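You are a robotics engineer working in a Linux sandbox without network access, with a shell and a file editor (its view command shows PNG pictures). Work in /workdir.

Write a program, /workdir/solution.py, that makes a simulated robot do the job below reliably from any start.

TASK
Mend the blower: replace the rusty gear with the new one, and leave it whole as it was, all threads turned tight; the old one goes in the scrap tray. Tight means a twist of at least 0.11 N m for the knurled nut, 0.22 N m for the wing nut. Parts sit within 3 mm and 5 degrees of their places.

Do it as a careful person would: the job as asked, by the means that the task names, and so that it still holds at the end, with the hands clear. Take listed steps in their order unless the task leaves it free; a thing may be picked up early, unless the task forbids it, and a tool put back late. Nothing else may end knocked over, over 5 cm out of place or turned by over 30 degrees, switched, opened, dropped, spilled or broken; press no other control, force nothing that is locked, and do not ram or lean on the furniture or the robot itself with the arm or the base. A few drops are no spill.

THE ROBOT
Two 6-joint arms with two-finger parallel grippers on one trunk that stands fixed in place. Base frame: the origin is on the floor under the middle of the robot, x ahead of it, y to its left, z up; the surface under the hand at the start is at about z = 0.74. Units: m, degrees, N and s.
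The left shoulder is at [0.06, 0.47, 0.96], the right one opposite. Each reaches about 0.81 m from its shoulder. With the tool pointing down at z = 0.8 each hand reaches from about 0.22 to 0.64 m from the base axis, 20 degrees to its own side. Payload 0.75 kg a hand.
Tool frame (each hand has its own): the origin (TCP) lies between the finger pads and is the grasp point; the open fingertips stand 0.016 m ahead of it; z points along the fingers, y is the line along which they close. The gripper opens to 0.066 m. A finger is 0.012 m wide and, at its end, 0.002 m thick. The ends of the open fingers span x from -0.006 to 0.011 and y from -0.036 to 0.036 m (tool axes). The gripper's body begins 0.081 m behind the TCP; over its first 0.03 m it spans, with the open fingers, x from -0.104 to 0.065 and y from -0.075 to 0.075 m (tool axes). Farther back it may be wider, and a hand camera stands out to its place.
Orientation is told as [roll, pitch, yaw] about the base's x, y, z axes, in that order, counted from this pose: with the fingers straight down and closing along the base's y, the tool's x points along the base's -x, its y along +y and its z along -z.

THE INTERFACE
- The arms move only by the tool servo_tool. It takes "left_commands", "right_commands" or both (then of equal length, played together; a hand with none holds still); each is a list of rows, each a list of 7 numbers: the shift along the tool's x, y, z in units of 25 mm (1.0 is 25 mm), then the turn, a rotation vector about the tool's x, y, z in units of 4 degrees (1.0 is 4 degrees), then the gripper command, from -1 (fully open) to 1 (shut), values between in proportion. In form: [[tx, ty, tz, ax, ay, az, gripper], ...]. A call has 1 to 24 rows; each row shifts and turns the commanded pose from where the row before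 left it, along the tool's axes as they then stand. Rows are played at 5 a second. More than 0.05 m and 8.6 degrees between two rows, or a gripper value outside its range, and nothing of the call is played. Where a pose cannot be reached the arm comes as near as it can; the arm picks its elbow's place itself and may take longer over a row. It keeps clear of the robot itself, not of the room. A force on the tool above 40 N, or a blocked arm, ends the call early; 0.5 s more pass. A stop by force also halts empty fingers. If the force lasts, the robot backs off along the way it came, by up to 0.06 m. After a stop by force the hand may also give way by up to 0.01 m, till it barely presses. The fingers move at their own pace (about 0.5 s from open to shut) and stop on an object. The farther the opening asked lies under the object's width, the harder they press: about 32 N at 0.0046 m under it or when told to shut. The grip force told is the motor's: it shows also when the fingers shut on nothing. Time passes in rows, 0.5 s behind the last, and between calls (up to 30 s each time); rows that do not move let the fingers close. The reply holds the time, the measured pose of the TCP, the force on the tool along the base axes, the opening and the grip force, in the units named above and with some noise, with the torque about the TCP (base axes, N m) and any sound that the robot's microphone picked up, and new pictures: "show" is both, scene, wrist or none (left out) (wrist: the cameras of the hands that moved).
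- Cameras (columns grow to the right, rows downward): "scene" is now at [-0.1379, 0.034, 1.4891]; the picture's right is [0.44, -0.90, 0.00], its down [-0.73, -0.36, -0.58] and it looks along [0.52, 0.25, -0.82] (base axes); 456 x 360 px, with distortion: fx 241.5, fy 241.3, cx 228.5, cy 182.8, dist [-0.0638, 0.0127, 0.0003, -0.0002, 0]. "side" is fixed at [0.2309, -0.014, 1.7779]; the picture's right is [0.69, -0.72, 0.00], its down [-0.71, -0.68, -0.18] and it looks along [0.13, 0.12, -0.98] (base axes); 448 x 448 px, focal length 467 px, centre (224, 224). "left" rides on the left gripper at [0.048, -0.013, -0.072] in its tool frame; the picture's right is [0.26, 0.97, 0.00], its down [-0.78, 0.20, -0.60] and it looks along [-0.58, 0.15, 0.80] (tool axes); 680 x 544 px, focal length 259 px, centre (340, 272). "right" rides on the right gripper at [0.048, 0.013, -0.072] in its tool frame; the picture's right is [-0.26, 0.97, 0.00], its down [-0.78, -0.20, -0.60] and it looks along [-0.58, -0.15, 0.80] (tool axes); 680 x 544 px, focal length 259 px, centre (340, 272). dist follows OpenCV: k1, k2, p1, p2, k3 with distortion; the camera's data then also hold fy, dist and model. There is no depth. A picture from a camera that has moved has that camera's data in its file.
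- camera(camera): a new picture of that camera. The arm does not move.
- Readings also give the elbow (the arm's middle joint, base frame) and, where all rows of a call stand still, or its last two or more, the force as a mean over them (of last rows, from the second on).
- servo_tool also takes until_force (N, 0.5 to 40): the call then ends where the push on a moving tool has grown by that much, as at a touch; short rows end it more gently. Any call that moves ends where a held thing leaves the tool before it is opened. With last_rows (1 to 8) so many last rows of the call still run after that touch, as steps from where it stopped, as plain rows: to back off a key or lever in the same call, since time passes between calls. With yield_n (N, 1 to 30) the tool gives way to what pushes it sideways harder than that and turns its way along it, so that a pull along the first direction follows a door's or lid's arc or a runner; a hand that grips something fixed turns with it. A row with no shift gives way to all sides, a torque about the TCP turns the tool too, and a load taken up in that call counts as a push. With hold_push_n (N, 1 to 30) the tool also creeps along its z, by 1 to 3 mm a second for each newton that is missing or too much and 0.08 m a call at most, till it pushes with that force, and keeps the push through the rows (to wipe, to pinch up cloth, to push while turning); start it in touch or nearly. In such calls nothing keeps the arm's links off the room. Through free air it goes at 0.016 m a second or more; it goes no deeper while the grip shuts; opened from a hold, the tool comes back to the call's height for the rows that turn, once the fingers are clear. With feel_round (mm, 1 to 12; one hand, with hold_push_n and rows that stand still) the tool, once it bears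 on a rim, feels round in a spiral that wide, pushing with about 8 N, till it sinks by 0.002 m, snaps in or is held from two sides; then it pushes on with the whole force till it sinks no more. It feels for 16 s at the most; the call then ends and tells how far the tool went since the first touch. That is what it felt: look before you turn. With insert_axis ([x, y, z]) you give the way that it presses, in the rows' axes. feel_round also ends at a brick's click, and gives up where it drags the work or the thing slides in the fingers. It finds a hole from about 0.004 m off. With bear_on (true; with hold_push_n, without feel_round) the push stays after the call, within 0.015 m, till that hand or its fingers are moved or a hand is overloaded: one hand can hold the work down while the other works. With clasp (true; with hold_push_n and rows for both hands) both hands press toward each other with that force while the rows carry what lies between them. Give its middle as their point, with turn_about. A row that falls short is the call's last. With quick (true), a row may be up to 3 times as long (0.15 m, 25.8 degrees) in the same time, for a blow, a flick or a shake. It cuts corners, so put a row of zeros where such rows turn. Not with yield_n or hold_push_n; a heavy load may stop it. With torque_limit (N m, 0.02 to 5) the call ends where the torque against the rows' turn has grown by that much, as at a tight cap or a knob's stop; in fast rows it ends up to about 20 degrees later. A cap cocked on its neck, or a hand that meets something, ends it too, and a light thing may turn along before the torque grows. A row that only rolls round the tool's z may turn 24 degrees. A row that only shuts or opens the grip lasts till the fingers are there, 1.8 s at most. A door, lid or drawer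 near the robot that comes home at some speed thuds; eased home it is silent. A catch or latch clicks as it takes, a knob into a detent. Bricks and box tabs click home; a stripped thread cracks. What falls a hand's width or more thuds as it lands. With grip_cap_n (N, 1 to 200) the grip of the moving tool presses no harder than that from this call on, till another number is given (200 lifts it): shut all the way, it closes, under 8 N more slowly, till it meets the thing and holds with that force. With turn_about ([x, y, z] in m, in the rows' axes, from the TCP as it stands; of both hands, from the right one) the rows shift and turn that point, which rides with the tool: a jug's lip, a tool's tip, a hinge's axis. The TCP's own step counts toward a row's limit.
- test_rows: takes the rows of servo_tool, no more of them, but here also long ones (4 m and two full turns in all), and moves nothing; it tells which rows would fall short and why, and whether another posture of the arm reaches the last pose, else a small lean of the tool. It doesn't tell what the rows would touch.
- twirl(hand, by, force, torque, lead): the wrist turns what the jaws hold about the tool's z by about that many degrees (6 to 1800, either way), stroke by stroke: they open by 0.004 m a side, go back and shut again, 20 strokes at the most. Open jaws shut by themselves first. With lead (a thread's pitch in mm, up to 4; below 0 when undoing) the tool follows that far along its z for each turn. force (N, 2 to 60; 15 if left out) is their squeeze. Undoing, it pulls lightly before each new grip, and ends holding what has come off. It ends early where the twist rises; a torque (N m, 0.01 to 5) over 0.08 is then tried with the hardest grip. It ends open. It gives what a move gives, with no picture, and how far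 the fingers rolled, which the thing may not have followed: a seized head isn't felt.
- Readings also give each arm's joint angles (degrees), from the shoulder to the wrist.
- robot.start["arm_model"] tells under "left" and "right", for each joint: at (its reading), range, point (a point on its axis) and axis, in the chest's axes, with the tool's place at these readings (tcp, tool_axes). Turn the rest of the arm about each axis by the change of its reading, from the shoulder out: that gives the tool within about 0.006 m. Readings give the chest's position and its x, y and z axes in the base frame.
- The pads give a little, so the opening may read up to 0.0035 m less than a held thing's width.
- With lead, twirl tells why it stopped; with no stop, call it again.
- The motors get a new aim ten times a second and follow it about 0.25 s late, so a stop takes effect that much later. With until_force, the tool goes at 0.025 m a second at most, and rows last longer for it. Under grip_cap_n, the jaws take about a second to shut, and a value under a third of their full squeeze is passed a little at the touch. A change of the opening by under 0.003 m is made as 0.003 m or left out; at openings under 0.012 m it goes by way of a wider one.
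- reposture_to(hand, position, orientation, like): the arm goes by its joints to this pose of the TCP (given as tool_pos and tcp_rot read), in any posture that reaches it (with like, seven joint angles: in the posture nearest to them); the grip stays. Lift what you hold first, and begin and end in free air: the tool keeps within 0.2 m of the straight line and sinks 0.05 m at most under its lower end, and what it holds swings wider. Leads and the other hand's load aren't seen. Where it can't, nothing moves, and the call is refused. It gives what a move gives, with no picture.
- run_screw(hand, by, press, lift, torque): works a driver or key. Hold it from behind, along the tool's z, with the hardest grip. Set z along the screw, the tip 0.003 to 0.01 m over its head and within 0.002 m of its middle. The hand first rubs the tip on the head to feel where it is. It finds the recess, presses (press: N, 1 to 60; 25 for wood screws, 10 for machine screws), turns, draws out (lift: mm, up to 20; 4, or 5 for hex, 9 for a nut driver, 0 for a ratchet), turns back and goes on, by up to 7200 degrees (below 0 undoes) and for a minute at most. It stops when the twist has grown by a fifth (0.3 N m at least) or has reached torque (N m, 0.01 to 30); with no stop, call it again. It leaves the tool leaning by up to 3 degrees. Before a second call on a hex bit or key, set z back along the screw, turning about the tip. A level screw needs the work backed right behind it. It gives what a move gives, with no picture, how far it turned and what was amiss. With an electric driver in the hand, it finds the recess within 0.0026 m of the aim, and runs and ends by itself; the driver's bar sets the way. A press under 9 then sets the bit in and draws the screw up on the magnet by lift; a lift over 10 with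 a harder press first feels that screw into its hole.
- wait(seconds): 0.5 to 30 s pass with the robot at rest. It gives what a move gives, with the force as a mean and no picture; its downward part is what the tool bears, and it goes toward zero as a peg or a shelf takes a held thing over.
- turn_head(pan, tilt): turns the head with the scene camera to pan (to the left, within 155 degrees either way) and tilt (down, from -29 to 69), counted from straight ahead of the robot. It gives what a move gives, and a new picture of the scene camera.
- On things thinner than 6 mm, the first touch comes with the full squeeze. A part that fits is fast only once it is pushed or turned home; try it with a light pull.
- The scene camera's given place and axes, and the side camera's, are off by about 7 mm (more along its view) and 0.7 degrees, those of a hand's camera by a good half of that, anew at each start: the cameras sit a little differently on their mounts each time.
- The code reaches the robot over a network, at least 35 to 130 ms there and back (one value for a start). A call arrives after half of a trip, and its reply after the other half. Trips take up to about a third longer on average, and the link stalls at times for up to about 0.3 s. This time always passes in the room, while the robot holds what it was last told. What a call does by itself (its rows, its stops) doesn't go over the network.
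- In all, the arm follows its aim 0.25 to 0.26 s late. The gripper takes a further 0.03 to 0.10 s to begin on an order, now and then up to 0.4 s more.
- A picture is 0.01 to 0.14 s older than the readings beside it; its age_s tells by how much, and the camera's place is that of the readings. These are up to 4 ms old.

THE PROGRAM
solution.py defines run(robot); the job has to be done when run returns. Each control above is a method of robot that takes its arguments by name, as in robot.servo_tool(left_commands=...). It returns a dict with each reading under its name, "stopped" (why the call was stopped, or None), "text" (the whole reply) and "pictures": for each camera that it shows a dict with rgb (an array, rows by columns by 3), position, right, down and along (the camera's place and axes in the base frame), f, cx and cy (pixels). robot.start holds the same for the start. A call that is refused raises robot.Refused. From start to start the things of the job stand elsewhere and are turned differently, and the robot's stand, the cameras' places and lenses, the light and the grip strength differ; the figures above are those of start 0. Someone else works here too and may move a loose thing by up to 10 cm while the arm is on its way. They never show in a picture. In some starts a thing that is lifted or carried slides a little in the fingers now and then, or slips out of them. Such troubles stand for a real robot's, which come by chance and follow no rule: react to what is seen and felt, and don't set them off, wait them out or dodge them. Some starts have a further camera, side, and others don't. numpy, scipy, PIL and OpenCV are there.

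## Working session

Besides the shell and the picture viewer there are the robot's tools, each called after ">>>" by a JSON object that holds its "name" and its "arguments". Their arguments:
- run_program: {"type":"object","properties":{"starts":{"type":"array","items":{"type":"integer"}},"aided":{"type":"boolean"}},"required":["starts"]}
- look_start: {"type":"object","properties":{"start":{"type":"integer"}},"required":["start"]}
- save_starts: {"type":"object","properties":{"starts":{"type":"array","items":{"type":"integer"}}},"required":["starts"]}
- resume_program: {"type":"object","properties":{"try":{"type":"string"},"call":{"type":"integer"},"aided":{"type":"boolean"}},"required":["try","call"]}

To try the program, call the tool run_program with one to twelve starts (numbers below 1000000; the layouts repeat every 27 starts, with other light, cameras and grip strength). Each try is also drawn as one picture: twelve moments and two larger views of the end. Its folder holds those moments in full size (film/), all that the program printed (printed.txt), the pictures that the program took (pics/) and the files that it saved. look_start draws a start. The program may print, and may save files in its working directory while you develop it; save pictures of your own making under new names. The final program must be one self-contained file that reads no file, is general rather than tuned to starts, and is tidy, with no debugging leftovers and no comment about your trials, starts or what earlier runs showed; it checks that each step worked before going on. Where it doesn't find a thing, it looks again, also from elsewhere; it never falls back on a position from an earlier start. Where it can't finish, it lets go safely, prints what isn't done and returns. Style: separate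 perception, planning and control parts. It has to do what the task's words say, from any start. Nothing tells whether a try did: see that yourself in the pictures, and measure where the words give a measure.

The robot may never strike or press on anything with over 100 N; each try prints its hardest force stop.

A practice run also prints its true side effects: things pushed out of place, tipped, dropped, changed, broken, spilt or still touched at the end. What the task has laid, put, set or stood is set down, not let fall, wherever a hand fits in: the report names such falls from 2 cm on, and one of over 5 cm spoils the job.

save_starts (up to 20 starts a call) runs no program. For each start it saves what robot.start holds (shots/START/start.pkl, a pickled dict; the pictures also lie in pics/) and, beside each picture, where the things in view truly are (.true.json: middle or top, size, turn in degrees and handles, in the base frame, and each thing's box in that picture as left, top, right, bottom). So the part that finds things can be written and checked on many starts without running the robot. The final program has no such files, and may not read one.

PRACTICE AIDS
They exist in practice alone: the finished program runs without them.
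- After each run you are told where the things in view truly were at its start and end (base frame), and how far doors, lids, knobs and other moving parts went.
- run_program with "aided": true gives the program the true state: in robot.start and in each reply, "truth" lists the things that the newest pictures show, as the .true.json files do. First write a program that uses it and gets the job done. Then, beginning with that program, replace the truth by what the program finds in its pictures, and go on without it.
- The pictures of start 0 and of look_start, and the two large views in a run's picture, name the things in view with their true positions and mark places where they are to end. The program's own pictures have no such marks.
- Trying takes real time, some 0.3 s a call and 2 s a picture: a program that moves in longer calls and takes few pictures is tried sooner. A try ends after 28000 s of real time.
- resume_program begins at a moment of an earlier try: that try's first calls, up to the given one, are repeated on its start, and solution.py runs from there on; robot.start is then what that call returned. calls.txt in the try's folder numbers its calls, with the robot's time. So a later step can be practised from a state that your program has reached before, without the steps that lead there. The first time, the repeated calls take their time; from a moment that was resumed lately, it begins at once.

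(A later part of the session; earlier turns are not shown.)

```bash
cd /workdir && for s in 48 52 56; do echo "=== $s"; grep -n -B6 -A3 "^Trouble" runs/067_start$s/trace.txt | cut -c1-220; done
```

```text
=== 48
150-    grip 17.2 sq 26.6
151-  unwound 2217 tool [-86.4  -0.8 120.8] sw 169 lean 0.7 op 16.9 push -2.3 Tz 0.01 z 101.2
152-    lift True tool [-85.7  -0.3 130. ] sw 169 lean 1.3 op 16.9 push -7.8 Tz -0.02
153- park None [call 279 t 363]
154-   #43 inner wing nut (held) sup 0.89 len 414 col 0.74 d [-0.7 -0.1 -0.7] [-0.5 -0.4 -0.3] at [-85.7  -1.8 162.8] yaw 56.2 tilt 1.2
155-   [282] stopped in row 7 (left hand): the held thing left the tool; the commanded pose is now the measured one ['heard: thud']
156:Trouble: the left arm was stopped on its way.
157-SAVED t01 call 282 t 366.8
158- recover [call 282 t 367]
159-    grip 0.0 sq 19.3
160:Trouble: the inner wing nut slipped out of the fingers.
161- find_fallen inner wing nut [call 285 t 370]
162- find inner wing nut [call 285 t 370]
163-   #44 search inner wing nut True 0.57 [479.34 246.41] cpu 5.5
--
165-   plan point [ 0.  0. 18.] gap 60 lean 17 put 17 resid 0 q [  23.   47.   75.   10.   72. -138.]
166- pinch inner wing nut Pinch(tool=array([[  0.86,   0.42,  -0.28, 478.58],
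167-       [  0.4 ,  -0.91,  -0.13, 246.87],
168-       [ -0.31,   0.  ,  -0.95, 767.1 ],
169-       [  0.  ,   0.  ,   0.  ,   1.  ]]), point=array([ 0. ,  0. , 18.5]), gap=60) [call 296 t 394]
170-   #47 inner wing nut REJECTED sup 0.45 len 209 col 0.28 d [-0.   0.3 -0.5] [ 0.7  0.  -0.3] at [-147.5   13.9   -0.4] yaw -140.9 tilt 0.7
171:Trouble: the inner wing nut is not where it was.
172-SAVED t02 call 302 t 411.8
173- recover [call 302 t 412]
174- find_fallen inner wing nut [call 304 t 415]
=== 52
226-   #63 gear bridge sup 0.96 len 474 col 0.80 d [-0.1 -0.  -0. ] [0.3 0.  0. ] at [-8.1 -0.1 86. ] yaw -0.1 tilt 0.7
227-    lower True n=1 miss [ 0.4  0.3 -0.1  0.2] tool [ -7.9  -0.7 103.4] sw 119 lean 0.1 op 54.5 push 1.2 Tz -0.05
228-    settle True n=0 miss [ 0.4  0.3 -0.1  0.2] tool [ -7.9  -0.7 103.4] sw 119 lean 0.1 op 54.5 push 1.2 Tz -0.05
229-    grip 38.0 sq 31.5
230-    lift True tool [ -8.6  -0.9 107.2] sw 120 lean 0.3 op 38.0 push -13.8 Tz 0.03
231-   [480] stopped in row 7 (left hand): the held thing left the tool; the commanded pose is now the measured one []
232:Trouble: the left arm was stopped on its way.
233-SAVED t01 call 480 t 599.1
234- recover [call 480 t 599]
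235-    grip 0.0 sq 23.9
236:Trouble: the gear bridge slipped out of the fingers.
237- find_fallen gear bridge [call 484 t 604]
238-   #64 housing doubt 0.1 sup 0.75 len 1128 [-0.2  0.4 -0.2] [0.1 0.  0.1] cpu 0.1
239-   #64 housing doubt 3 sup 0.75 len 1128 [-0.2  0.4 -0.2] [0.1 0.  0.1] cpu 0.1
=== 56
279- grasp new gear [call 585 t 715]
280-   #79 new gear sup 0.83 len 435 col 0.81 d [ 0.3 -0.  -1.7] [-0.   0.   0.1] at [-158.8 -147.     0.9] yaw 97.6 tilt 0.0
281-    lower True n=6 miss [ 0.5  0.2 -0.2  0.1] tool [-158.6 -147.4   43.1] sw 108 lean 0.2 op 29.9 push 1.5 Tz 0.00
282-   #80 new gear sup 0.85 len 385 col 0.80 d [ 0.3  0.3 -0.7] [-0.1  0.   0.1] at [-159.1 -146.7    0.2] yaw 97.7 tilt 0.1
283-    lower True n=2 miss [ 0.3 -2.3  1.4 -0.4] tool [-161.5 -147.1   36.8] sw 108 lean 0.7 op 29.9 push 0.9 Tz -0.01
284-    settle False n=8 miss [-4.1 -3.8 -0.5 -0.9] tool [-162.9 -142.7   38.7] sw 108 lean 0.3 op 29.9 push -1.0 Tz -0.04
285:Trouble: the hand did not get down to the new gear.
286-SAVED t01 call 605 t 732.2
287- recover [call 605 t 732]
288- find new gear [call 607 t 736]
--
503-    lower True n=1 miss [ 0.5  0.2 -0.6  0.1] tool [-250.7   78.5   19.2] sw -59 lean 0.6 op 29.6 push 0.8 Tz -0.05
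504-    settle True n=0 miss [ 0.5  0.2 -0.6  0.1] tool [-250.7   78.5   19.2] sw -59 lean 0.6 op 29.6 push 0.8 Tz -0.05
505-    grip 17.2 sq 27.9
506-   #147 inner wing nut (held) sup 0.82 len 437 col 0.71 d [ 0.1  0.2 -0.6] [-0.1 -0.2  0. ] at [-251.2   77.2    9.8] yaw 17.2 tilt 0.6
507- start_nut inner wing nut [call 1018 t 1166]
508-   [1019] stopped in row 6 (left hand): the held thing left the tool; the commanded pose is now the measured one []
509:Trouble: the left arm was stopped on its way.
510-SAVED t02 call 1019 t 1168.1
511- recover [call 1019 t 1168]
512-    grip 0.0 sq 21.7
513:Trouble: the inner wing nut slipped out of the fingers.
514- find_fallen inner wing nut [call 1023 t 1173]
515- find inner wing nut [call 1023 t 1173]
516-   #148 search inner wing nut True 0.49 [514.92 366.42] cpu 5.8
```

```bash
cd /workdir && for s in 42 45 47 57 54; do echo "=== $s"; grep -n -B7 -A2 "^Trouble" runs/067_start$s/trace.txt | cut -c1-200; done; grep -c "^Done" runs/067_*/trace.txt
```

```text
=== 42
412-    settle False n=8 miss [3.1 1.8 1.7 0.4] tool [ -4.3  -0.  135.9] sw 80 lean 5.0 op 37.8 push -8.4 Tz 0.02
413-   #126 housing doubt 0.1 sup 0.95 len 727 [ 0.2 -0.2 -0.2] [-0.  0. -0.] cpu 0.0
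414-   #126 gear bridge (held) sup 0.98 len 824 col 0.81 d [-0.   0.  -0.1] [0.1 0.  0. ] at [ -4.1  -0.7 120. ] yaw -0.4 tilt 3.3
415-    settle False n=8 miss [-0.5  0.3 -0.5  0.1] tool [ -7.9   1.3 138.1] sw 79 lean 5.0 op 37.8 push -8.0 Tz 0.04
416-    lower True n=5 miss [-1.3 -1.1  2.3 -0. ] tool [ -9.4   1.1 126.8] sw 80 lean 5.2 op 37.8 push -1.5 Tz -0.03
417-   #127 housing doubt 0.1 sup 0.95 len 853 [-0.7  0.1  0.5] [-0.   0.1 -0.1] cpu 0.0
418-   #127 gear bridge (held) sup 0.98 len 680 col 0.80 d [-0.2 -0.   0.1] [-0.3  2.3 -0.1] at [ -8.8   0.  110.3] yaw -0.1 tilt 5.6
419:Trouble: the gear bridge has swung round in the fingers.
420-SAVED t01 call 833 t 966.1
421- recover [call 833 t 966]
--
810-   #238 rusty gear sup 0.70 len 189 col 0.43 d [-5.4 10.3  2.8] [-0.   0.  -1.4] at [198.8  -2.8   3.1] yaw -78.8 tilt 0.0
811- grasp rusty gear [call 1603 t 1888]
812-   #239 rusty gear sup 0.70 len 285 col 0.43 d [ 0.4  0.  -0.1] [-0.   0.   0.2] at [198.9  -3.2   3. ] yaw -78.6 tilt 0.1
813-    lower True n=5 miss [-0.1  1.2  2.3 -0.1] tool [199.7  -2.3  42.7] sw 34 lean 0.2 op 30.0 push 0.0 Tz 0.05
814-   #240 rusty gear sup 0.79 len 321 col 0.47 d [ 0.5 -0.5 -1.2] [0.1 0.  0.1] at [198.5  -3.8   1.8] yaw -78.5 tilt 0.1
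815-    lower True n=2 miss [ 0.9  0.2 -0.1 -0.2] tool [199.3  -4.3  39.9] sw 34 lean 0.6 op 30.0 push 0.7 Tz 0.06
816-    settle False n=8 miss [-0.8 -2.4 -1.9 -0.3] tool [196.3  -5.   41.7] sw 34 lean 1.5 op 30.0 push 0.6 Tz -0.01
817:Trouble: the hand did not get down to the rusty gear.
818-SAVED t02 call 1624 t 1909.3
819- recover [call 1624 t 1909]
=== 45
14-   #6 knurled nut sup 0.55 len 160 col 0.73 d [-0.2 -0.1  0.1] [ 0. -0.  0.] at [-40.2  -0.1 131.2] yaw 0.0 tilt 0.1
15-    lower True n=6 miss [-0.2  0.6  0.8 -0.1] tool [-39.4  -0.1 149.3] sw -169 lean 0.1 op 52.0 push 2.7 Tz 0.05
16-    settle True n=0 miss [-0.2  0.6  0.8  0. ] tool [-39.4  -0.1 149.3] sw -169 lean 0.1 op 52.0 push 2.7 Tz 0.05
17-    grip 28.5 sq 33.3
18-  unwound 339 tool [-39.8   0.6 150.2] sw 170 lean 0.1 op 28.5 push -1.4 Tz 0.03 z 132.4
19-   #7 housing doubt 0.1 sup 0.92 len 760 [-0.4  0.6  0.1] [-0.1 -0.   0.3] cpu 0.0
20-   #7 knurled nut REJECTED sup 0.31 len 116 col 0.52 d [-0.  -0.1 -0. ] [ 0. -0.  0.] at [-40.1  -0.1 132.3] yaw -21.1 tilt 0.0
21:Trouble: the knurled nut is not on its thread.
22-SAVED t01 call 31 t 61.1
23- recover [call 31 t 61]
=== 47
309-   #87 new gear sup 0.83 len 235 col 0.82 d [-0.1 -0.1 -0.3] [ 0.2 -0.4  0.2] at [ 0.5 -0.2 52. ] yaw 29.8 tilt 0.5
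310-Done: put on the new gear.
311-SAVED s09 call 630 t 829.9
312- find crank wheel [call 630 t 830]
313-   #88 crank wheel sup 0.82 len 361 col 0.84 d [0.1 0.5 2.4] [ 0.1 -0.1 -0.2] at [-278.    59.3    1.4] yaw 28.9 tilt 0.1
314- grasp crank wheel [call 635 t 838]
315-   #89 crank wheel REJECTED sup 0.00 len 0 col 0.00 d [-0.  0. -0.] [-0. -0. -0.] at [-278.    59.3    1.4] yaw 28.9 tilt 0.0
316:Trouble: the crank wheel is not where it was.
317-SAVED t01 call 638 t 840.9
318- recover [call 638 t 841]
=== 57
286-   #81 new gear sup 0.79 len 217 col 0.78 d [1.9 2.9 1.6] [-0.1  0.1  1.1] at [ 23.7 169.7   1.7] yaw 85.3 tilt 0.1
287- grasp new gear [call 591 t 767]
288-   #82 new gear sup 0.76 len 327 col 0.76 d [ 1.3 -0.6  0.3] [-0.1  0.   0.2] at [ 24.3 170.9   2. ] yaw 85.5 tilt 0.1
289-    lower True n=5 miss [ 0.1 -0.4 -0.   0.1] tool [ 23.9 170.9  44. ] sw 6 lean 13.9 op 29.9 push 0.6 Tz -0.01
290-   #83 new gear sup 0.78 len 326 col 0.72 d [ 0.1  0.4 -1.5] [-0.1  0.   0. ] at [ 23.9 171.1   0.5] yaw 85.5 tilt 0.1
291-    lower True n=4 miss [-1.2  0.5  0.1  0.1] tool [ 24.6 172.2  38.4] sw 6 lean 14.4 op 29.9 push 1.3 Tz 0.00
292-    settle False n=8 miss [ 7.  -3.6  7.   0.1] tool [ 19.6 164.5  31.5] sw 6 lean 11.6 op 29.9 push -6.5 Tz -0.03
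293:Trouble: the hand did not get down to the new gear.
294-SAVED t01 call 614 t 792.9
295- recover [call 614 t 793]
--
348-   #103 new gear sup 0.74 len 241 col 0.77 d [-0.   0.2 -0.7] [-0.4 -0.  -0.6] at [ 0.6 -0.2 52.5] yaw -150.5 tilt 0.4
349-Done: put on the new gear.
350-SAVED s09 call 724 t 912.4
351- find crank wheel [call 724 t 912]
352-   #104 crank wheel sup 0.78 len 493 col 0.82 d [-0.3 -0.5  1.2] [-0.1  0.1  0.2] at [-382.5   14.7    1.4] yaw 40.2 tilt 0.1
353- grasp crank wheel [call 729 t 920]
354-   #105 crank wheel REJECTED sup 0.00 len 0 col -0.00 d [-0. -0. -0.] [0. 0. 0.] at [-382.5   14.7    1.4] yaw 40.2 tilt 0.0
355:Trouble: the crank wheel is not where it was.
356-SAVED t02 call 732 t 923.1
357- recover [call 732 t 923]
=== 54
287-   #81 rusty gear sup 0.75 len 325 col 0.40 d [ 0.8 -0.   1.5] [-0.  -0.  -0.2] at [  98.5 -135.     0.6] yaw -79.0 tilt 0.0
288-Done: take off the rusty gear.
289-SAVED s08 call 598 t 724.2
290- find new gear [call 598 t 724]
291-   #82 new gear sup 0.66 len 186 col 0.82 d [12.3 -0.2  1.2] [0.  0.  3.9] at [-241.9  -36.8    1.4] yaw 67.2 tilt 0.0
292- grasp new gear [call 603 t 733]
293-   #83 new gear REJECTED sup 0.00 len 0 col 0.01 d [ 0. -0. -0.] [ 0.   0.  -0.1] at [-241.9  -36.8    1.4] yaw 67.1 tilt 0.0
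294:Trouble: the new gear is not where it was.
295-SAVED t01 call 606 t 735.8
296- recover [call 606 t 736]
--
319-   #93 housing doubt 0.1 sup 0.86 len 1092 [ 0.2 -0.1 -0.3] [-0. -0.  0.] cpu 0.0
320-   #93 new gear (held) sup 0.77 len 278 col 0.62 d [-0. -0. -0.] [-0.1  0.  -0. ] at [ 0.5  0.1 94.3] yaw -75.1 tilt 0.4
321-    lower False n=4 miss [-2.4  2.6 -5.2  0.2] tool [  3.8   0.7 132.1] sw 150 lean 1.7 op 14.7 push 6.7 Tz -0.03
322-   [655] stopped in row 2 (left hand): it sank and bears again, or is held from two sides; the commanded pose is now th ['the left tool went since the first touch: [0.0013, -0.0031, -0.0071]']
323-   #94 housing doubt 0.1 sup 0.88 len 1183 [-0.1 -0.1  0.1] [0. 0. 0.] cpu 0.1
324-   #94 new gear (held) REJECTED sup 0.15 len 54 col 0.36 d [ 0.   0.5 -0.3] [-1.2  0.4  0.3] at [ 8.4  0.3 85.4] yaw -74.9 tilt 0.8
325-   #94 new gear (held) sup 0.87 len 368 col 0.76 d [-1.5 -8.2 -0.2] [-16.6   3.4  -3.7] at [-0.2  0.1 87.8] yaw -79.0 tilt 16.3
326:Trouble: the new gear has swung round in the fingers.
327-SAVED t02 call 657 t 797.6
328- recover [call 657 t 798]
runs/067_start41/trace.txt:18
runs/067_start42/trace.txt:18
runs/067_start45/trace.txt:18
runs/067_start47/trace.txt:18
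runs/067_start48/trace.txt:18
runs/067_start50/trace.txt:18
runs/067_start52/trace.txt:18
runs/067_start54/trace.txt:18
runs/067_start56/trace.txt:18
runs/067_start57/trace.txt:18
runs/067_start59/trace.txt:18
runs/067_start61/trace.txt:18
```

```bash
cd /workdir && cat src/50_control.py src/30_kin.py
```

```text
# ======================================================================================
# Control
# ======================================================================================

class Trouble(Exception):
    """A step did not work."""


class Arm:
    """One arm. Poses given to it are true poses of the tool; it makes up for offsets and joint friction."""

    def __init__(self, robot, side):
        self.robot, self.side, self.chain = robot, side, Chain(robot.start, side)
        self.calibration, self.load, self.gap, self.aim_known = None, None, FULL_OPENING, False
        self.senses, self.home = np.zeros(6), tool_at(self.chain.shoulder * (0, 1, 0) + (330, 0, 1070), 0)
        self.read(robot.start)
        self.aim = self.joints

    def read(self, reply):
        def reading(name):
            return np.asarray(reply[f'{self.side}_{name}'], float)

        rotation = Rotation.from_euler('xyz', reading('tcp_rot'), degrees=True).as_matrix() @ TOOL_DOWN
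        self.told = pose(reading('tool_pos') * 1000, rotation)
        self.joints = self.chain.solve(self.told, reading('joint angles')[Chain.JOINTS])
        self.force, self.torque = reading('wrist_force'), reading('wrist_torque')
        self.opening, self.squeeze = 1000 * float(reading('opening')), float(reading('finger_force'))
        self.reply = reply
        frame, slopes = self.chain.motion(self.joints)
        wrist = apply(frame, self.chain.wrist)
        self.moments = (np.degrees(slopes[:3]).T + np.cross(slopes[3:].T, wrist - frame[:3, 3]))[:3] @ self.force / 1000
        self.reach = norm((wrist - self.chain.shoulder)[:2]) / 1000

    @property
    def push(self):
        """The downward push of the tool in newtons, beyond the friction of a sinking shoulder."""
        return -(self.moments[1] + 0.6) / self.reach - 1.5

    @property
    def pull(self):
        """The upward pull, beyond the friction of a rising shoulder."""
        return (self.moments[1] - 1.1) / self.reach - 3.2

    @property
    def tool(self):
        return self.calibration.tool(self.joints)

    @property
    def tip(self):
        """The point that is steered, as a pose in the tool's frame: the foot of the load, if there is one."""
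        return pose(self.load.place[:3, 3]) if self.load else np.eye(4)

    @property
    def swivel(self):
        return -self.chain.roll_sign * self.joints[5]

    @property
    def stop(self):
        """Why the last call was stopped; empty if it was not."""
        return self.reply['stopped'] or ''

    def heading_for(self, point, swivel):
        """The heading of the tool over a point at which the wrist is rolled so far."""
        heading = self.chain.bearing(point)
        return heading + swivel + self.chain.roll_sign * self.joints_for(tool_at(point, heading))[5]

    def joints_for(self, tool):
        joints = self.calibration.joints_for(tool, self.chain.guess(tool))
        joints[5] = wrap(joints[5])
        return joints

    def leads(self, joints, senses):
        """How far the aim of each joint has to lead it for it to turn in these senses (-1 to 1)."""
        reach = norm((apply(self.chain.forward(joints), self.chain.wrist) - self.chain.shoulder)[:2]) / 1000
        forward = np.array([0.14, 0.35 - 1.3 * reach, 0.1, 0.1, 0.3, 0.15])
        backward = np.array([-0.15, -0.45 - 4.0 * reach, -0.75, -0.1, -0.2, -0.2])
        return (forward + backward) / 2 + senses * (forward - backward) / 2

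    def reposture(self, told):
        """Goes through free air to a pose as the readings tell it, by a call that makes the commanded pose known."""
        angles = Rotation.from_matrix(told[:3, :3] @ TOOL_DOWN).as_euler('xyz', degrees=True)
        like = np.insert(self.chain.solve(told, self.joints * (1, 1, 1, 1, 1, told is not self.home)), 2, 0)
        self.read(self.robot.reposture_to(hand=self.side, position=(told[:3, 3] / 1000).tolist(),
                                          orientation=angles.tolist(), like=like.tolist()))
        self.aim, self.aim_known = self.chain.solve(told, self.joints), not self.stop

    def play(self, aims, **options):
        """Plays one row for each aim (six joint angles). False if the robot stopped short."""
        for first in range(0, len(aims), 24):
            rows, last = [], self.chain.forward(self.aim)
            for aim in aims[first:first + 24]:
                following = self.chain.forward(aim)
                step, last = inverse(last) @ following, following
                rows.append([*(step[:3, 3] / 25), *(turn_vector(step) / 4), 1 - 2 * self.gap / FULL_OPENING])
            self.read(self.robot.servo_tool(**{f'{self.side}_commands': np.array(rows).tolist()}, **options))
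            if self.stop or 'out of reach' in self.reply['text']:
                self.aim, self.aim_known = self.joints, False
                return False
            self.aim = aims[first:first + 24][-1]
        return True

    def ramp(self, first, aim, shift=30.0, angle=7.5):
        """Aims that lead from the first to this one, with the tool on a straight line."""
        change = aim - first
        start, *_, end = frames = [self.chain.forward(first + share * change) for share in np.linspace(0, 1, 7)]
        swing = 6 * max(norm(difference(*pair)[3:]) for pair in zip(frames, frames[1:]))
        count = max(1, math.ceil(max(norm(end[:3, 3] - start[:3, 3]) / shift, swing / angle)))
        aims = []
        for share in np.arange(1, count) / count:
            guess = first + share * change
            position = start[:3, 3] + share * (end[:3, 3] - start[:3, 3])
            aims.append(self.chain.solve(pose(position, self.chain.forward(guess)[:3, :3]), guess))
        return aims + [aim]

    def step(self, target):
        """One short move toward the target. Sideways errors are taken up by the stiff joints alone."""
        frame, slopes = self.chain.motion(self.joints, self.tip)
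        error = difference(self.chain.forward(self.joints_for(target)) @ self.tip, frame)
        outward = unit(np.r_[(frame[:3, 3] - self.chain.shoulder)[:2], 0])
        error[:3] -= 0.3 * (error[:3] @ outward) * outward
        wanted = np.zeros(6)
        wanted[2] = np.linalg.solve(slopes, error * (0, 0, 1, 0, 0, 0))[2] * np.clip((self.joints[2] - 40) / 15, 0, 1)
        wanted[[0, 1, 4]] = np.linalg.solve(slopes[:3, [0, 1, 4]], error[:3] - slopes[:3, 2] * wanted[2])
        wanted *= min(1.0, 8 / max(np.abs(wanted).max(), 1e-9))
        wanted[5] = (error[5] - slopes[5] @ wanted) / slopes[5, 5]
        lead = self.aim - self.joints
        turning = np.abs(wanted) > (0.03, 0.12, 0.25, np.inf, np.inf, 0.3)
        senses = np.where(turning, np.sign(wanted), self.senses)
        edge = self.leads(self.joints, senses * (0.6, 0.75, 0.7, 0, 0, 1))
        jumps = turning & ((senses != self.senses) | (np.arange(6) == 0)) & (senses * (edge - lead) > 0)
        if jumps[1]:
            lead[4] = self.leads(self.joints, -0.7 * senses[1])[4]
        lead[jumps], self.senses = edge[jumps], senses
        wanted[5] *= turning[5]
        start, pan = self.joints + lead, self.joints[0]
        done = self.play((self.ramp(self.aim, start) if jumps[1] else []) + self.ramp(start, start + wanted, 8, 6))
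        if not self.aim_known and abs(self.joints[0] - pan) > 0.1:
            self.aim = np.r_[self.joints[0] + self.leads(self.joints, np.sign(self.joints[0] - pan))[0], self.aim[1:]]
        return done

    def miss(self, target):
        return difference(target @ self.tip, self.tool @ self.tip)

    def travel(self, target, shift=30.0):
        """Moves on a straight line, by so many millimetres a row; it ends within a few of the target."""
        goal = self.joints_for(self.chain.reachable(target, self.tip))
        if (goal < self.chain.limits[:, 0] - 2).any() or (goal > self.chain.limits[:, 1] + 2).any():
            raise Trouble(f'the {self.side} arm cannot reach where it should go')
        self.senses = np.where(np.abs(goal - self.joints) > 0.4, np.sign(goal - self.joints), 0)
        start = self.joints + self.leads(self.joints, self.senses)
        if not self.play(self.ramp(self.aim, start) + self.ramp(start, goal + self.leads(goal, self.senses), shift)):
            raise Trouble(f'the {self.side} arm was stopped on its way')

    def rise(self, height, shift=10.0):
        self.travel(raised(self.tool, height), shift)

    def settle(self, target, tolerance, slack=1.0):
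        """Steps until the tool is within tolerance of the target sideways, and within slack in height."""
        for _ in range(8):
            miss = self.miss(target)
            if norm(miss[:2]) < tolerance and abs(miss[2]) < slack and abs(miss[5]) < 1.5 * tolerance:
                return True
            if self.push > 12:
                break
            self.step(target if abs(miss[2]) > slack / 2 else raised(target, -miss[2]))
        return False

    def lower(self, target, beyond=0.0, force=5.0, stride=2.5):
        """Sinks to the target in ever shorter steps, and so far beyond it. False if something bears the tool before."""
        for _ in range(50):
            height = -self.miss(target)[2]
            if height < 0.7 - beyond:
                return True
            if not self.step(raised(target, max(height - max(0.45 * height, stride), -beyond))):
                return False
            if self.push > force * (1 if height + self.miss(target)[2] < 0.5 else 2):
                return False
        return False

    def lift(self, height, force=5.0, stride=2.5):
        """Rises in short steps. False if something holds the tool back."""
        target = raised(self.tool, height)
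        for _ in range(30):
            left = self.miss(target)[2]
            if left < 1.5:
                return True
            if not self.step(raised(target, min(0.0, stride - left))):
                return False
            if self.pull > force and left - self.miss(target)[2] < 0.5:
                return False
        return False

    def ease(self, push=None):
        """Takes the strain off the joints, or leaves only a downward push of so many newtons."""
        self.senses = np.zeros(6)
        lead = self.leads(self.joints, self.senses)
        if push is not None:
            lead[1:3] = self.leads(self.joints, np.array([0, 1, 0, 0, 0, 0]))[1:3] + push * self.reach * np.array([0.21, 0.05])
        self.play(self.ramp(self.aim, self.joints + lead))

    def feel_round(self):
        """Circles under a light push until a load that bears on a rim slips in, and pushes it on."""
        self.ease(2)
        self.play([self.aim] * 2, hold_push_n=2, feel_round=3)
        self.aim, self.aim_known = self.joints, False
        self.ease()

    def spin(self, swivel, rate=24.0, **options):
        """Rolls the wrist alone, by so many degrees a row. False if it was stopped."""
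        change = np.r_[np.zeros(5), -self.chain.roll_sign * swivel - self.aim[5]]
        count = max(1, math.ceil(abs(change[5]) / rate + 1e-6))
        return self.play([self.aim + change * row / count for row in range(1, count + 1)], **options)

    def grip(self, gap):
        self.gap = float(np.clip(gap, 0, FULL_OPENING))
        self.play([self.aim] * 2)


class Chain:
    """An arm's six joints as the robot's model tells them."""

    JOINTS = [0, 1, 3, 4, 5, 6]

    def __init__(self, start, side):
        model, chest = start['arm_model'][side], np.asarray(start['chest position'], float)
        self.zero = np.array(model['at'], float)[self.JOINTS]
        self.limits = np.array(model['range'], float)[self.JOINTS]
        self.points = (np.array(model['point'], float)[self.JOINTS] + chest) * 1000
        self.axes = unit(np.array(model['axis'], float)[self.JOINTS])
        self.tool = pose((np.asarray(model['tcp']) + chest) * 1000,
                         Rotation.from_matrix(np.array(model['tool_axes']).T).as_matrix())
        self.shoulder, self.roll_sign = self.points[1], np.sign(self.axes[5] @ self.tool[:3, 2])
        self.points[5], self.axes[5] = self.tool[:3, 3], self.roll_sign * self.tool[:3, 2]
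        self.crosses = np.array([np.cross(np.eye(3), axis) for axis in self.axes])
        self.wrist = apply(inverse(self.tool), self.points[4])
        self.span = norm(self.points[2] - self.shoulder) + norm(self.points[4] - self.points[2])

    def motion(self, joints, tip=np.eye(4)):
        """The pose of the tool (or of a tip that rides on it), and the nudge that a degree of each joint gives it."""
        frame, axes, points = np.eye(4), [], []
        for axis, point, cross, angle in zip(self.axes, self.points, self.crosses, np.radians(joints - self.zero)):
            axes.append(frame[:3, :3] @ axis)
            points.append(apply(frame, point))
            rotation = np.eye(3) + math.sin(angle) * cross + (1 - math.cos(angle)) * cross @ cross
            frame = frame @ pose(point - rotation @ point, rotation)
        frame = frame @ self.tool @ tip
        return frame, np.vstack([np.radians(np.cross(axes, frame[:3, 3] - points)).T, np.transpose(axes)])

    def forward(self, joints):
        return self.motion(joints)[0]

    def guess(self, tool):
        """Joint angles from which the search for a pose ends in the usual posture."""
        return np.array([self.axes[0, 2] * self.bearing(tool[:3, 3]), 20, 80, 0, 60, -self.roll_sign * self.swivel(tool)])

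    def solve(self, target, seed):
        joints = np.array(seed, float)
        for _ in range(40):
            frame, slopes = self.motion(joints)
            step = np.linalg.solve(slopes.T @ slopes + 1e-4 * np.eye(6), slopes.T @ difference(target, frame))
            joints += step * min(1.0, 15 / max(np.abs(step).max(), 1e-9))
            if np.abs(step).max() < 1e-3:
                break
        return joints

    def bearing(self, points):
        offset = np.asarray(points)[..., :2] - self.shoulder[:2]
        return np.degrees(np.arctan2(offset[..., 1], offset[..., 0]))

    def distance(self, points):
        return np.linalg.norm(np.asarray(points)[..., :2] - self.shoulder[:2], axis=-1)

    def swivel(self, tool):
        """About how far the wrist is rolled at this pose, counter-clockwise from above."""
        return wrap(heading_of(tool) - self.bearing(tool[:3, 3]))

    def strain(self, tool):
        """How awkward a leaning pose is, with the rise from it; infinite if it is beyond the joints."""
        strain = 0.0
        for frame in (tool, raised(tool, TABLE_TOP + 230 - tool[2, 3])):
            if norm(apply(frame, self.wrist) - self.shoulder) > self.span - 16:
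                return math.inf
            joints = self.solve(frame, self.guess(frame))
            if (np.abs(joints - self.limits.mean(axis=1)) > np.ptp(self.limits, axis=1) / 2 - 7).any() \
                    or joints[4] < 15 or abs(joints[3]) > 80:
                return math.inf
            strain = max(strain, (30 - joints[4]) / 2, (abs(joints[3]) - 55) / 4)
        return strain

    def reachable(self, tool, tip=np.eye(4)):
        """The pose, leaned about its tip as little as keeps the elbow a little bent."""
        axis = unit(np.cross(tool[:3, 3] - self.shoulder, UP))
        for angle in np.arange(0, 50, 0.2):
            leaning = nudged(tool @ tip, np.r_[0, 0, 0, axis * angle]) @ inverse(tip)
            if norm(apply(leaning, self.wrist) - self.shoulder) <= self.span - 16:
                break
        return leaning


class Calibration:
    """Learns from sightings of the housing where an arm's tool and camera truly are (a Kalman filter)."""

    OFFSET, SAG, LOCAL, MOUNT, HOUSING = slice(0, 6), slice(6, 8), slice(8, 14), slice(14, 20), slice(20, 26)
    LOCAL_SPREAD = np.array([0.1, 0.12, 0.15, 0.25, 0.25, 0.25])

    def __init__(self, chain, mount, housing):
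        self.chain, self.told_mount, self.first_housing = chain, mount, housing
        self.state, self.last_joints = np.zeros(26), None
        self.covariance = np.diag(np.r_[1.5, 1.5, 1.5, 4, 3, 3, 0.7, 0.7, self.LOCAL_SPREAD,
                                        4, 4, 4, 0.4, 0.4, 0.4, 30, 30, 1, 0.02, 0.02, 8] ** 2)

    @property
    def mount(self):
        return nudged(self.told_mount, self.state[self.MOUNT])

    @property
    def housing(self):
        return nudged(self.first_housing, self.state[self.HOUSING])

    def offsets(self, joints, state=None):
        state = self.state if state is None else state
        upper, fore = math.sin(math.radians(joints[1] + 11)), math.cos(math.radians(joints[1] + joints[2] - 90))
        offsets = state[self.OFFSET] + state[self.LOCAL]
        offsets[1:3] += state[self.SAG] * (0.6 * upper + 0.5 * fore - 0.7, fore - 1.0)
        return offsets

    def tool(self, joints, state=None):
        return self.chain.forward(joints + self.offsets(joints, state))

    def joints_for(self, tool, seed):
        true_joints = self.chain.solve(tool, seed + self.offsets(seed))
        return true_joints - self.offsets(true_joints - self.offsets(seed))

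    def housing_in_camera(self, joints, state):
        camera = self.tool(joints, state) @ nudged(self.told_mount, state[self.MOUNT])
        return inverse(camera) @ nudged(self.first_housing, state[self.HOUSING])

    def slopes(self, predict, state):
        here = predict(state)
        return here, np.array([difference(predict(state + step), here) for step in np.eye(26) * 0.01]).T * 100

    def moved_to(self, joints):
        """Forgets the errors that belong to the posture just left."""
        if self.last_joints is not None:
            kept = np.ones(26)
            kept[self.LOCAL] = math.exp(-norm((joints - self.last_joints) / (25, 25, 40, 30, 30, 120)) - 0.03)
            self.state *= kept
            self.covariance *= np.outer(kept, kept)
            self.covariance[self.LOCAL, self.LOCAL] += np.diag(self.LOCAL_SPREAD ** 2 * (1 - kept[self.LOCAL] ** 2))
        self.last_joints = joints

    def doubted(self, doubt):
        """The covariance if the housing may have slid by so many millimetres."""
        return self.covariance + np.diag(np.r_[np.zeros(20), doubt, doubt, 0, 0, 0, doubt / 2] ** 2)

    def expect_housing(self, joints, doubt):
        """Where the housing should appear from these joint readings, and the covariance of that."""
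        expected, slopes = self.slopes(lambda state: self.housing_in_camera(joints, state), self.state)
        return expected, slopes @ self.doubted(doubt) @ slopes.T

    def update(self, predict, fit):
        state, prior = self.state, np.linalg.inv(self.covariance)
        for _ in range(3):
            expected, slopes = self.slopes(predict, state)
            information = prior + slopes.T @ fit.information @ slopes
            pull = slopes.T @ fit.information @ difference(fit.pose, expected) - prior @ (state - self.state)
            state = state + np.linalg.solve(information, pull)
        self.state, self.covariance = state, np.linalg.inv(information)

    def saw_housing(self, joints, fit, doubt):
        self.covariance = self.doubted(doubt)
        self.update(lambda state: self.housing_in_camera(joints, state), fit)

    def saw_fingers(self, fit):
        self.update(lambda state: inverse(nudged(self.told_mount, state[self.MOUNT])), fit)
```

```bash
cd /workdir && cat src/55_skills.py
```

```text
class Fitter:
    """Finds, picks, sets down and mounts parts, with one arm at a time."""

    def __init__(self, robot):
        self.robot, self.parts, self.table = robot, job_parts(), TableMap()
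        self.arms = [Arm(robot, side) for side in ('left', 'right')]
        self.arm, self.housing, self.fallen, self.pinches_tried = None, None, None, []

    @property
    def held(self):
        return self.arm.load

    def frame(self, part):
        return part.frame(self.arm.calibration)

    def obstacles(self, but=None, whole=False):
        return obstacle_points(self.arm.calibration, self.parts.values(), self.table, but, whole)

    def look(self):
        picture = Picture(self.robot.camera(camera=self.arm.side)['pictures'][self.arm.side])
        return View(self.arm, picture, list(self.parts.values()))

    def watch(self):
        """A view of the blower, from which the hand's place beside it has been learnt."""
        for _ in range(2):
            if (view := self.look()).sight_housing():
                self.housing = self.arm.calibration.housing
                return view
        raise Trouble('the blower is not where it was')

    def survey(self):
        """Clears the head camera's view and looks with it for the blower, the new gear and the tray."""
        for arm in self.arms:
            arm.reposture(arm.home)
        blower = [(HOUSING, np.eye(4))] + [(part.shape, part.place) for part in self.parts.values() if part.mounted]
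        for pan, tilt in ((5, 55), (35, 55), (-30, 55), (5, 40)):
            picture = Picture(self.robot.turn_head(pan=pan, tilt=tilt)['pictures']['scene'])
            if self.housing is None:
                self.housing = spot(picture, blower, 360, 8)
            missing = [part for part in self.parts.values() if part.place is None]
            for part in missing if self.housing is not None else []:
                part.place = spot(picture, [(part.shape, np.eye(4))], part.period, 6,
                                  [(shape, self.housing @ place) for shape, place in blower])
            if self.housing is not None and all(part.place is not None for part in missing):
                break
        if self.housing is None:
            raise Trouble('the blower was not found')

    def use(self, arm):
        """Lets this arm take over; the other one goes home."""
        if arm is not self.arm:
            if self.arm:
                self.go_home()
            self.arm = arm
        if arm.calibration is None:
            self.calibrate()

    def go_home(self):
        if self.arm.calibration:
            self.carry(self.arm.home)
        self.arm.reposture(self.arm.home)

    def calibrate(self):
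        """Learns the working arm's errors from its fingers and the blower, and maps its side of the table."""
        arm = self.arm
        arm.grip(FULL_OPENING)
        picture = Picture(self.robot.camera(camera=arm.side)['pictures'][arm.side])
        arm.calibration = Calibration(arm.chain, inverse(arm.told) @ picture.told, self.housing)
        views = [View(arm, picture, list(self.parts.values()))]
        fingers_seen, sightings = views[0].sight_fingers(), 0
        for height, swivel in ((300, 0), (250, 55), (230, -45), (215, 10), (280, -80), (260, 90), (240, -15)):
            arm.travel(vantage(arm.chain, arm.calibration.housing[:3, 3], height if sightings else 300, swivel))
            views.append(self.look())
            fingers_seen = fingers_seen or views[-1].sight_fingers()
            sightings += views[-1].sight_housing()
            if sightings == 4:
                break
        if sightings < 3 or not fingers_seen:
            arm.calibration = None
            raise Trouble(f'the {arm.side} hand camera could not make out the blower and the fingers')
        self.housing = arm.calibration.housing
        for view in views:
            self.table.update(view)

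    def cruise(self):
        """The height at which the hand and its load clear everything on the table."""
        corners = apply(self.held.place, self.held.shape.corners) if self.held else np.zeros((1, 3))
        hang = (np.linalg.norm(corners, axis=1) if self.held and self.held.tipped else corners[:, 2]).max()
        return TABLE_TOP + (HANDLE_TOP if self.parts['crank'].mounted else POST_TOP) + 25 + max(hang, FINGERTIP)

    def go_up(self):
        """Rises into free air."""
        arm = self.arm
        if arm.tool[2, 3] < self.cruise() - 8:
            arm.rise(self.cruise() - arm.tool[2, 3], 20)
        if not arm.aim_known:
            arm.reposture(arm.told)

    def carry(self, target):
        """Goes up, across and down to the target."""
        arm, cruise = self.arm, self.cruise()
        if norm(arm.miss(target)[:2]) > 30 or norm(arm.miss(target)[3:]) > 20:
            self.go_up()
            if target[2, 3] < cruise - 4:
                arm.travel(raised(target, cruise - target[2, 3]))
        arm.travel(target, 20)
        self.check_hold()

    def check_hold(self):
        """Notices that the held part has left the fingers, or that they have come to hold it by a thinner place."""
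        arm, part = self.arm, self.held
        if not part or arm.opening > max(part.width - 5, 2):
            return
        arm.grip(0)
        x, y, z = apply(inverse(arm.calibration.housing) @ arm.tool, (0, 0, FINGERTIP))
        if arm.opening > 2 and (math.hypot(x, y) > 130 or z > POST_TOP + 5):
            part.width, part.tipped = arm.opening, True
            raise Trouble(f'the {part.name} has slid in the fingers')
        frame, self.fallen = self.frame(part), part
        self.release(upright(*frame[:2, 3], TABLE_TOP, yaw_of(frame)))
        raise Trouble(f'the {part.name} slipped out of the fingers')

    def hover(self, point, heights, swivels):
        """A view of a point from the best of these heights over the table and swivels."""
        arm, obstacles = self.arm, self.obstacles()
        self.carry(max((vantage(arm.chain, point, height, swivel) for height in heights for swivel in swivels),
                       key=lambda tool: merit(arm, tool, FULL_OPENING, obstacles) + 30 * shows_well(tool, point) - tool[2, 3] / 12))
        return self.look()

    def look_closely(self, part, reach):
        """Hovers over a loose part's place; true if it is seen there. A tipped one is looked at from two sides."""
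        if not part.tipped:
            heights = (130, 170, 215) if part.grip else (190, 215)
            return self.hover(part.place[:3, 3], heights, range(-150, 151, 30)).sight_loose(part, reach)
        point = apply(part.place, part.middle)
        point[2] = ground(point, self.housing)
        views = [self.hover(point, (135, 175, 215), swivels) for swivels in ((-50, -80, -110), (50, 80, 110))]
        return Recogniser(views, part).recognise(point)

    def find(self, part):
        """Looks for a loose part where it was last seen, from higher up, and then all over this arm's side."""
        chain, last, misses = self.arm.chain, part.place, []

        def allowed(points):
            fresh = np.all([np.linalg.norm(points[:, :2] - miss, axis=1) > 25 for miss in misses], axis=0)
            by_blower = np.linalg.norm(points[:, :2] - self.housing[:2, 3], axis=1) < 150
            return fresh & (by_blower | self.table.surrounds(points, part.radius + 35))

        self.arm.grip(0 if self.held else FULL_OPENING)
        if last is not None and not part.tipped and self.look_closely(part, 24):
            return True
        near = [vantage(chain, last[:3, 3], 240, swivel) for swivel in (-70, 70, 0)] if last is not None else []
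        for index, tool in enumerate(near + lookouts(chain)):
            self.carry(tool)
            self.table.update(view := self.look())
            centre, reach = (last[:3, 3], 130 + 80 * part.tipped) if index < len(near) else (apply(tool, (-40, 0, 0)), 280)
            for _ in range(2):
                if not view.search(part, centre, reach, allowed):
                    break
                misses.append(apply(part.place, part.middle)[:2])
                if self.look_closely(part, 30):
                    return True
            part.place = last
        return False

    def locate(self, part, arm):
        """Finds a loose part, and ends with an arm that reaches it: the given one, if that does."""
        def order():
            point = (self.housing if part.place is None else part.place)[:3, 3]
            return sorted(self.arms, key=lambda other: max(other.chain.distance(point), FAR_REACH) - (other is arm))

        for seeker in order():
            self.use(seeker)
            if self.find(part):
                break
        else:
            part.tipped = bool(part.holds)
            raise Trouble(f'the {part.name} was not found')
        if order()[0] is not self.arm:
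            self.use(order()[0])
            if not self.find(part):
                raise Trouble(f'the {part.name} was not found again')

    def sight(self, part):
        """Looks at a part that is about to be gripped, or has just been let go."""
        if part.tipped:
            found = self.look().sight(part, 2, 2.5, (5, 5, 5))
        elif not part.mounted:
            found = self.look().sight_loose(part, 8)
        elif part is self.parts['crank']:
            height = part.place[2, 3] if part.place[2, 3] > HUB_TOP + 5 else HUB_TOP + 0.5
            view, part.place = self.watch(), upright(POST_X, 0, height, yaw_of(part.place))
            found = any(view.sight(part, (0.8, 0.8, 1.5), 3, turns=list(product([0], tilts, range(-swing, swing + 1, 3))))
                        for tilts, swing in (((0, 3, 6), 12), ([0], 180)))
        else:
            found = self.watch().sight(part, (0.5, 0.5, 2), 2) or part is self.parts['rusty']
        if not found:
            raise Trouble(f'the {part.name} is not where it was')

    def close_in(self, part, target, gap, height):
        """Brings the open fingers down round a part from that height, looking at it on the way; target gives their pose."""
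        arm = self.arm
        arm.grip(gap)
        self.carry(raised(target(), height))
        self.sight(part)
        arm.lower(raised(target(), 4))
        self.sight(part)
        arm.lower(target())
        arm.settle(target(), 0.8, 1.3)
        if norm(arm.miss(target())[:3]) > 3:
            raise Trouble(f'the hand did not get down to the {part.name}')

    def grasp(self, part):
        """Takes an upright part by its usual grip."""
        heading = choose_grip(self.arm, part, self.obstacles(part))
        self.close_in(part, lambda: self.arm.chain.reachable(grip_pose(part, self.frame(part), heading)), part.grip.gap, 35)
        self.close_on(part)
        self.take(part)

    def pinch(self, part, pinch):
        """Takes a part in a planned way other than by its usual grip."""
        part.tipped = True
        self.pinches_tried.append(pinch.tool)
        planned = apply(part.place, pinch.point)
        height = apply(part.place, part.shape.corners)[:, 2].max() - planned[2] + 25
        self.close_in(part, lambda: pose(apply(part.place, pinch.point) - planned) @ pinch.tool, pinch.gap, height)
        self.arm.grip(0)
        if self.arm.opening < 2:
            raise Trouble(f'the fingers missed the {part.name}')
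        self.take(part, pinch.point)

    def close_on(self, part):
        self.arm.grip(0)
        if abs(self.arm.opening - part.grip.width) > 2.5:
            part.tipped = not part.mounted
            raise Trouble(f'the fingers did not close on the {part.name} as they should')

    def take(self, part, point=None):
        """Notes that the fingers hold a part, with this point of it (else that of its usual grip) midway between them."""
        place = inverse(self.arm.tool) @ self.frame(part)
        place[1, 3] -= apply(place, (0, 0, part.grip.z - 12) if point is None else point)[1]
        part.place, part.width, part.holder, part.mounted, self.arm.load = place, self.arm.opening, self.arm, False, part

    def release(self, place, mounted=False):
        self.held.place, self.held.mounted, self.held.holder, self.arm.load = place, mounted, None, None

    def release_on_pins(self):
        """Notes that the held part stays on its pins, at the height and turn that it has now."""
        place = inverse(self.arm.calibration.housing) @ self.frame(self.held)
        self.release(upright(*self.held.seat[:2, 3], place[2, 3], yaw_of(place)), True)

    def sight_held(self, view):
        self.check_hold()
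        if not view.sight_held(self.held) and not self.look().sight_held(self.held):
            raise Trouble(f'the {self.held.name} cannot be made out in the fingers')

    def stand_up(self, part, arm):
        """Finds a loose part. While it is tipped or hemmed in, it is picked up and set down as upright as the hand can lean."""
        for _ in range(5):
            self.locate(part, arm)
            awkward = part.tipped or hemmed_in(self.arm, part, self.obstacles(part))
            pinch = awkward and choose_pinch(self.arm, part, self.obstacles(part), self.pinches_tried)
            if not pinch:
                if part.tipped:
                    raise Trouble(f'the {part.name} lies where the fingers cannot take it')
                return
            self.pinch(part, pinch)
            self.arm.rise(15, 5)
            self.park(arm)
        raise Trouble(f'the {part.name} cannot be stood up')

    def fetch(self, part, arm, slant=4.0):
        """Gets a loose part into this arm's fingers, with no more slant, if need be by setting it down nearer first."""
        for _ in range(3):
            self.stand_up(part, arm)
            self.grasp(part)
            self.arm.rise(15, 5)
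            self.sight_held(self.look())
            if self.arm is arm and tilt_of(TOOL_DOWN @ part.place[:3, :3]) < slant:
                return
            self.park(arm)
        raise Trouble(f'the {part.name} does not sit straight in the fingers')

    def pull_off(self):
        """Lifts the held part off its pins. False if it sticks."""
        arm, part = self.arm, self.held
        free = TABLE_TOP + part.gates[0] + 6
        if not arm.lift(5, 16):
            return False
        arm.rise(max(free + 10 - self.frame(part)[2, 3], 0), 5)
        self.check_hold()
        return arm.lift(free - self.frame(part)[2, 3], 16)

    def take_off(self, part):
        self.grasp(part)
        if not self.pull_off():
            raise Trouble(f'the {part.name} does not come off')

    def let_go(self, on_pins=False):
        """Opens the fingers round the held part where it stands, and lifts them clear."""
        arm, part = self.arm, self.held
        arm.ease()
        if on_pins:
            self.release_on_pins()
        else:
            self.release(upright(*self.frame(part)[:3, 3], yaw_of(self.frame(part))))
        arm.grip(FULL_OPENING if part.tipped else part.grip.gap)
        arm.rise(35)

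    def set_down(self, frame):
        """Stands the held part at a pose, feeling for the ground."""
        arm, part = self.arm, self.held
        margin = 35 if part.tipped else 20
        self.carry(raised(frame @ inverse(part.place), margin))
        self.look().sight_held(part)
        self.check_hold()
        lowest, floor = (apply(at, part.shape.corners)[:, 2].min() for at in (self.frame(part), frame))
        target = raised(arm.tool, floor - lowest)
        if arm.lower(target, margin - 6) or arm.miss(target)[2] < -12 and not part.tipped:
            part.tipped = True
            raise Trouble(f'the {part.name} did not come to stand')
        self.check_hold()
        part.tipped |= tilt_of(self.frame(part)) > 12
        self.let_go()
        if not part.tipped:
            self.look().sight_loose(part)

    def park(self, taker=None):
        """Puts the held part on a bare spot of the table, from where the taker (an arm) can pick it up."""
        arm, part = self.arm, self.held
        self.go_up()
        self.check_hold()
        if not self.look().sight_held(part) or tilt_of(TOOL_DOWN @ part.place[:3, :3]) > 30:
            part.tipped = True
        for _ in range(4):
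            frame = choose_parking(arm, taker or arm, part, self.table, self.obstacles(whole=True))
            if frame is None:
                break
            above = frame @ inverse(part.place)
            self.carry(raised(above, self.cruise() - above[2, 3]))
            self.table.update(self.look())
            room = self.table.room(self.obstacles())
            if spare_room(self.table, room, part, apply(frame, [part.middle]), np.array([yaw_of(frame)]))[0] > 5:
                return self.set_down(frame)
        raise Trouble(f'there is no room on the table for the {part.name}')

    def over_seat(self, goal, height):
        """The tool's pose with the held part over its goal (in the housing's frame), at a height above the table."""
        return self.arm.calibration.housing @ raised(goal, height - goal[2, 3]) @ inverse(self.held.place)

    def straighten(self, goal, height):
        """Leans the tool so that a part that has swung in the fingers stands upright again."""
        if tilt_of(TOOL_DOWN @ self.held.place[:3, :3]) > (5 if self.held.tight else 9):
            raise Trouble(f'the {self.held.name} has swung round in the fingers')
        if tilt_of(self.frame(self.held)) > 2.5:
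            self.arm.travel(self.over_seat(goal, height), 5)

    def line_up(self, goal, height):
        """Brings the held part over its pins, checked by a picture taken there."""
        self.straighten(goal, max(self.height(self.held), height + 3))
        self.arm.lower(self.over_seat(goal, height))
        for _ in range(3):
            self.sight_held(self.watch())
            miss = self.arm.miss(self.over_seat(goal, height))
            if norm(miss[:2]) < 0.5 and abs(miss[5]) * self.held.radius < 35:
                break
            self.arm.settle(self.over_seat(goal, height), 0.35, 4)

    def come_over(self, goal):
        """Carries the held part to above its pins, upright."""
        for height in (22, 10):
            self.carry(self.over_seat(goal, self.held.gates[0] + height))
            self.sight_held(self.watch())

    def height(self, part, x=0.0):
        """How high above the table a part's foot is, at a place along it."""
        return apply(self.frame(part), (x, 0, 0))[2] - self.arm.calibration.housing[2, 3]

    def past(self, gate):
        """Whether the held part has gone well over the pins that end at this height."""
        pins = [POST_X] if gate > STUD_TOP else STUD_XS
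        holes = np.subtract(pins, BRIDGE_X) if self.held is self.parts['bridge'] else [0]
        return max(self.height(self.held, x) for x in holes) < gate - 2.5

    def pass_gate(self, goal, gate):
        """Lowers the held part past the top of a pin. Where it bears on that, it is lifted and tried again beside
        it; a part that goes on a single pin feels round first."""
        arm, part = self.arm, self.held
        for offset in SEARCH_OFFSETS:
            aside = pose((*offset, 0)) @ goal
            self.line_up(aside, gate + 3.5)
            passed = arm.lower(self.over_seat(aside, gate - 5), 0, 4, 2)
            if not passed and part is not self.parts['bridge']:
                arm.feel_round()
            self.sight_held(self.watch())
            if self.past(gate):
                return self.straighten(goal, self.height(part))
            arm.lift(gate + 5 - self.height(part), 16)
        raise Trouble(f'the {part.name} does not go onto its pins')

    def put_on(self, part, fitting_turn=0.0):
        """Lowers the held part over its pins onto its seat. It goes on turned by the fitting turn, and is turned back."""
        arm, housing, seat = self.arm, self.arm.calibration.housing, part.seat[2, 3]
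        final = inverse(housing) @ choose_yaw(arm, part, housing @ part.seat, self.obstacles())
        goal = final @ upright(0, 0, 0, fitting_turn)
        self.come_over(goal)
        for gate in part.gates[len(part.gates) > 1:]:
            self.pass_gate(goal, gate)
        if self.height(part) > seat + 16:
            arm.travel(self.over_seat(goal, seat + 12), 5)
        arm.lower(self.over_seat(goal, seat), 5)
        if abs(fitting_turn) > 1:
            arm.spin(arm.swivel - fitting_turn, 4)
        self.sight_held(self.watch())
        if self.height(part) > seat + 2.5:
            raise Trouble(f'the {part.name} does not go down onto its seat')
        self.let_go(True)
        self.sight(part)

    def square_turn(self, arm):
        """Looks closely at the mounted wheel, and gives the angle at which its square stands."""
        self.use(arm)
        wheel = self.parts['wheel']
        point = apply(self.frame(wheel), (0, 0, wheel.grip.z + 45))
        arm.grip(FULL_OPENING)
        self.carry(tool_at(point, arm.chain.bearing(point) + np.clip(arm.swivel, -150, 150)))
        self.sight(wheel)
        return wrap(yaw_of(wheel.place), 90)

    def crank_turn(self):
        """Looks closely at the mounted crank, and gives the angle by which it is turned against its seat."""
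        crank = self.parts['crank']
        self.arm.grip(FULL_OPENING)
        self.carry(grip_pose(crank, raised(self.frame(crank), 50), choose_grip(self.arm, crank, self.obstacles(crank))))
        self.sight(crank)
        return wrap(yaw_of(crank.place) - yaw_of(crank.seat))

    def turn_crank(self, angle):
        """Leads the mounted crank round by its handle."""
        arm, crank = self.arm, self.parts['crank']

        def handle():
            point = apply(self.frame(crank), (CRANK_LENGTH, 0, HANDLE_TOP - HUB_TOP))
            return arm.chain.reachable(tool_at(point, arm.chain.bearing(point)))

        self.go_up()
        self.carry(raised(handle(), 30))
        arm.lower(handle())
        arm.settle(handle(), 0.8, 2)
        arm.grip(0)
        if abs(arm.opening - 22) > 3:
            raise Trouble('the fingers did not close on the crank handle')
        count = math.ceil(abs(angle) / 6)
        for _ in range(count):
            crank.place = crank.place @ upright(0, 0, 0, angle / count)
            arm.settle(handle(), 1.0, 2)
        arm.ease()
        arm.grip(FULL_OPENING)
        self.go_up()

    def recover(self):
        """Leaves the hand empty and in free air, and finds a part that has fallen."""
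        arm = self.arm
        if arm is None or arm.calibration is None:
            return
        try:
            self.check_hold()
        except Trouble as trouble:
            print(f'Trouble: {trouble}.')
        if part := self.held:
            place = inverse(arm.calibration.housing) @ self.frame(part)
            on_pins = norm((place - part.seat)[:2, 3]) < 8 and place[2, 3] < part.gates[0] + 2
            if on_pins and (part.tight and self.past(part.gates[0]) or not self.pull_off()):
                self.let_go(True)
            else:
                self.park()
        arm.grip(max(arm.gap, arm.opening + 12 * (arm.gap == 0)))
        self.go_up()
        if self.fallen:
            self.find_fallen(self.fallen)
            self.fallen = None

    def find_fallen(self, part):
        """Looks for a part that has slipped out of the fingers, first on its pins; anywhere else it is stood up."""
        last, seat = part.place, apply(self.arm.calibration.housing, part.seat[:3, 3])
        if norm(last[:2, 3] - seat[:2]) < 30:
            self.arm.grip(FULL_OPENING)
            self.carry(tool_at((*seat[:2], self.cruise()), self.arm.chain.bearing(seat)))
            view, yaw = self.watch(), yaw_of(last) - yaw_of(self.arm.calibration.housing)
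            part.place = upright(*part.seat[:2, 3], part.seat[2, 3] + 7 * bool(part.tight), yaw)
            part.mounted, part.tipped = True, False
            turns = [(0, 0, angle) for angle in range(-90, 90, 5)] if part.period >= 180 else [(0, 0, 0)]
            if view.sight(part, (0.5, 0.5, 2), 3, (0, 0, 6), turns):
                return
            part.place, part.mounted = last, False
        part.tipped = True
        self.stand_up(part, self.arm)
```

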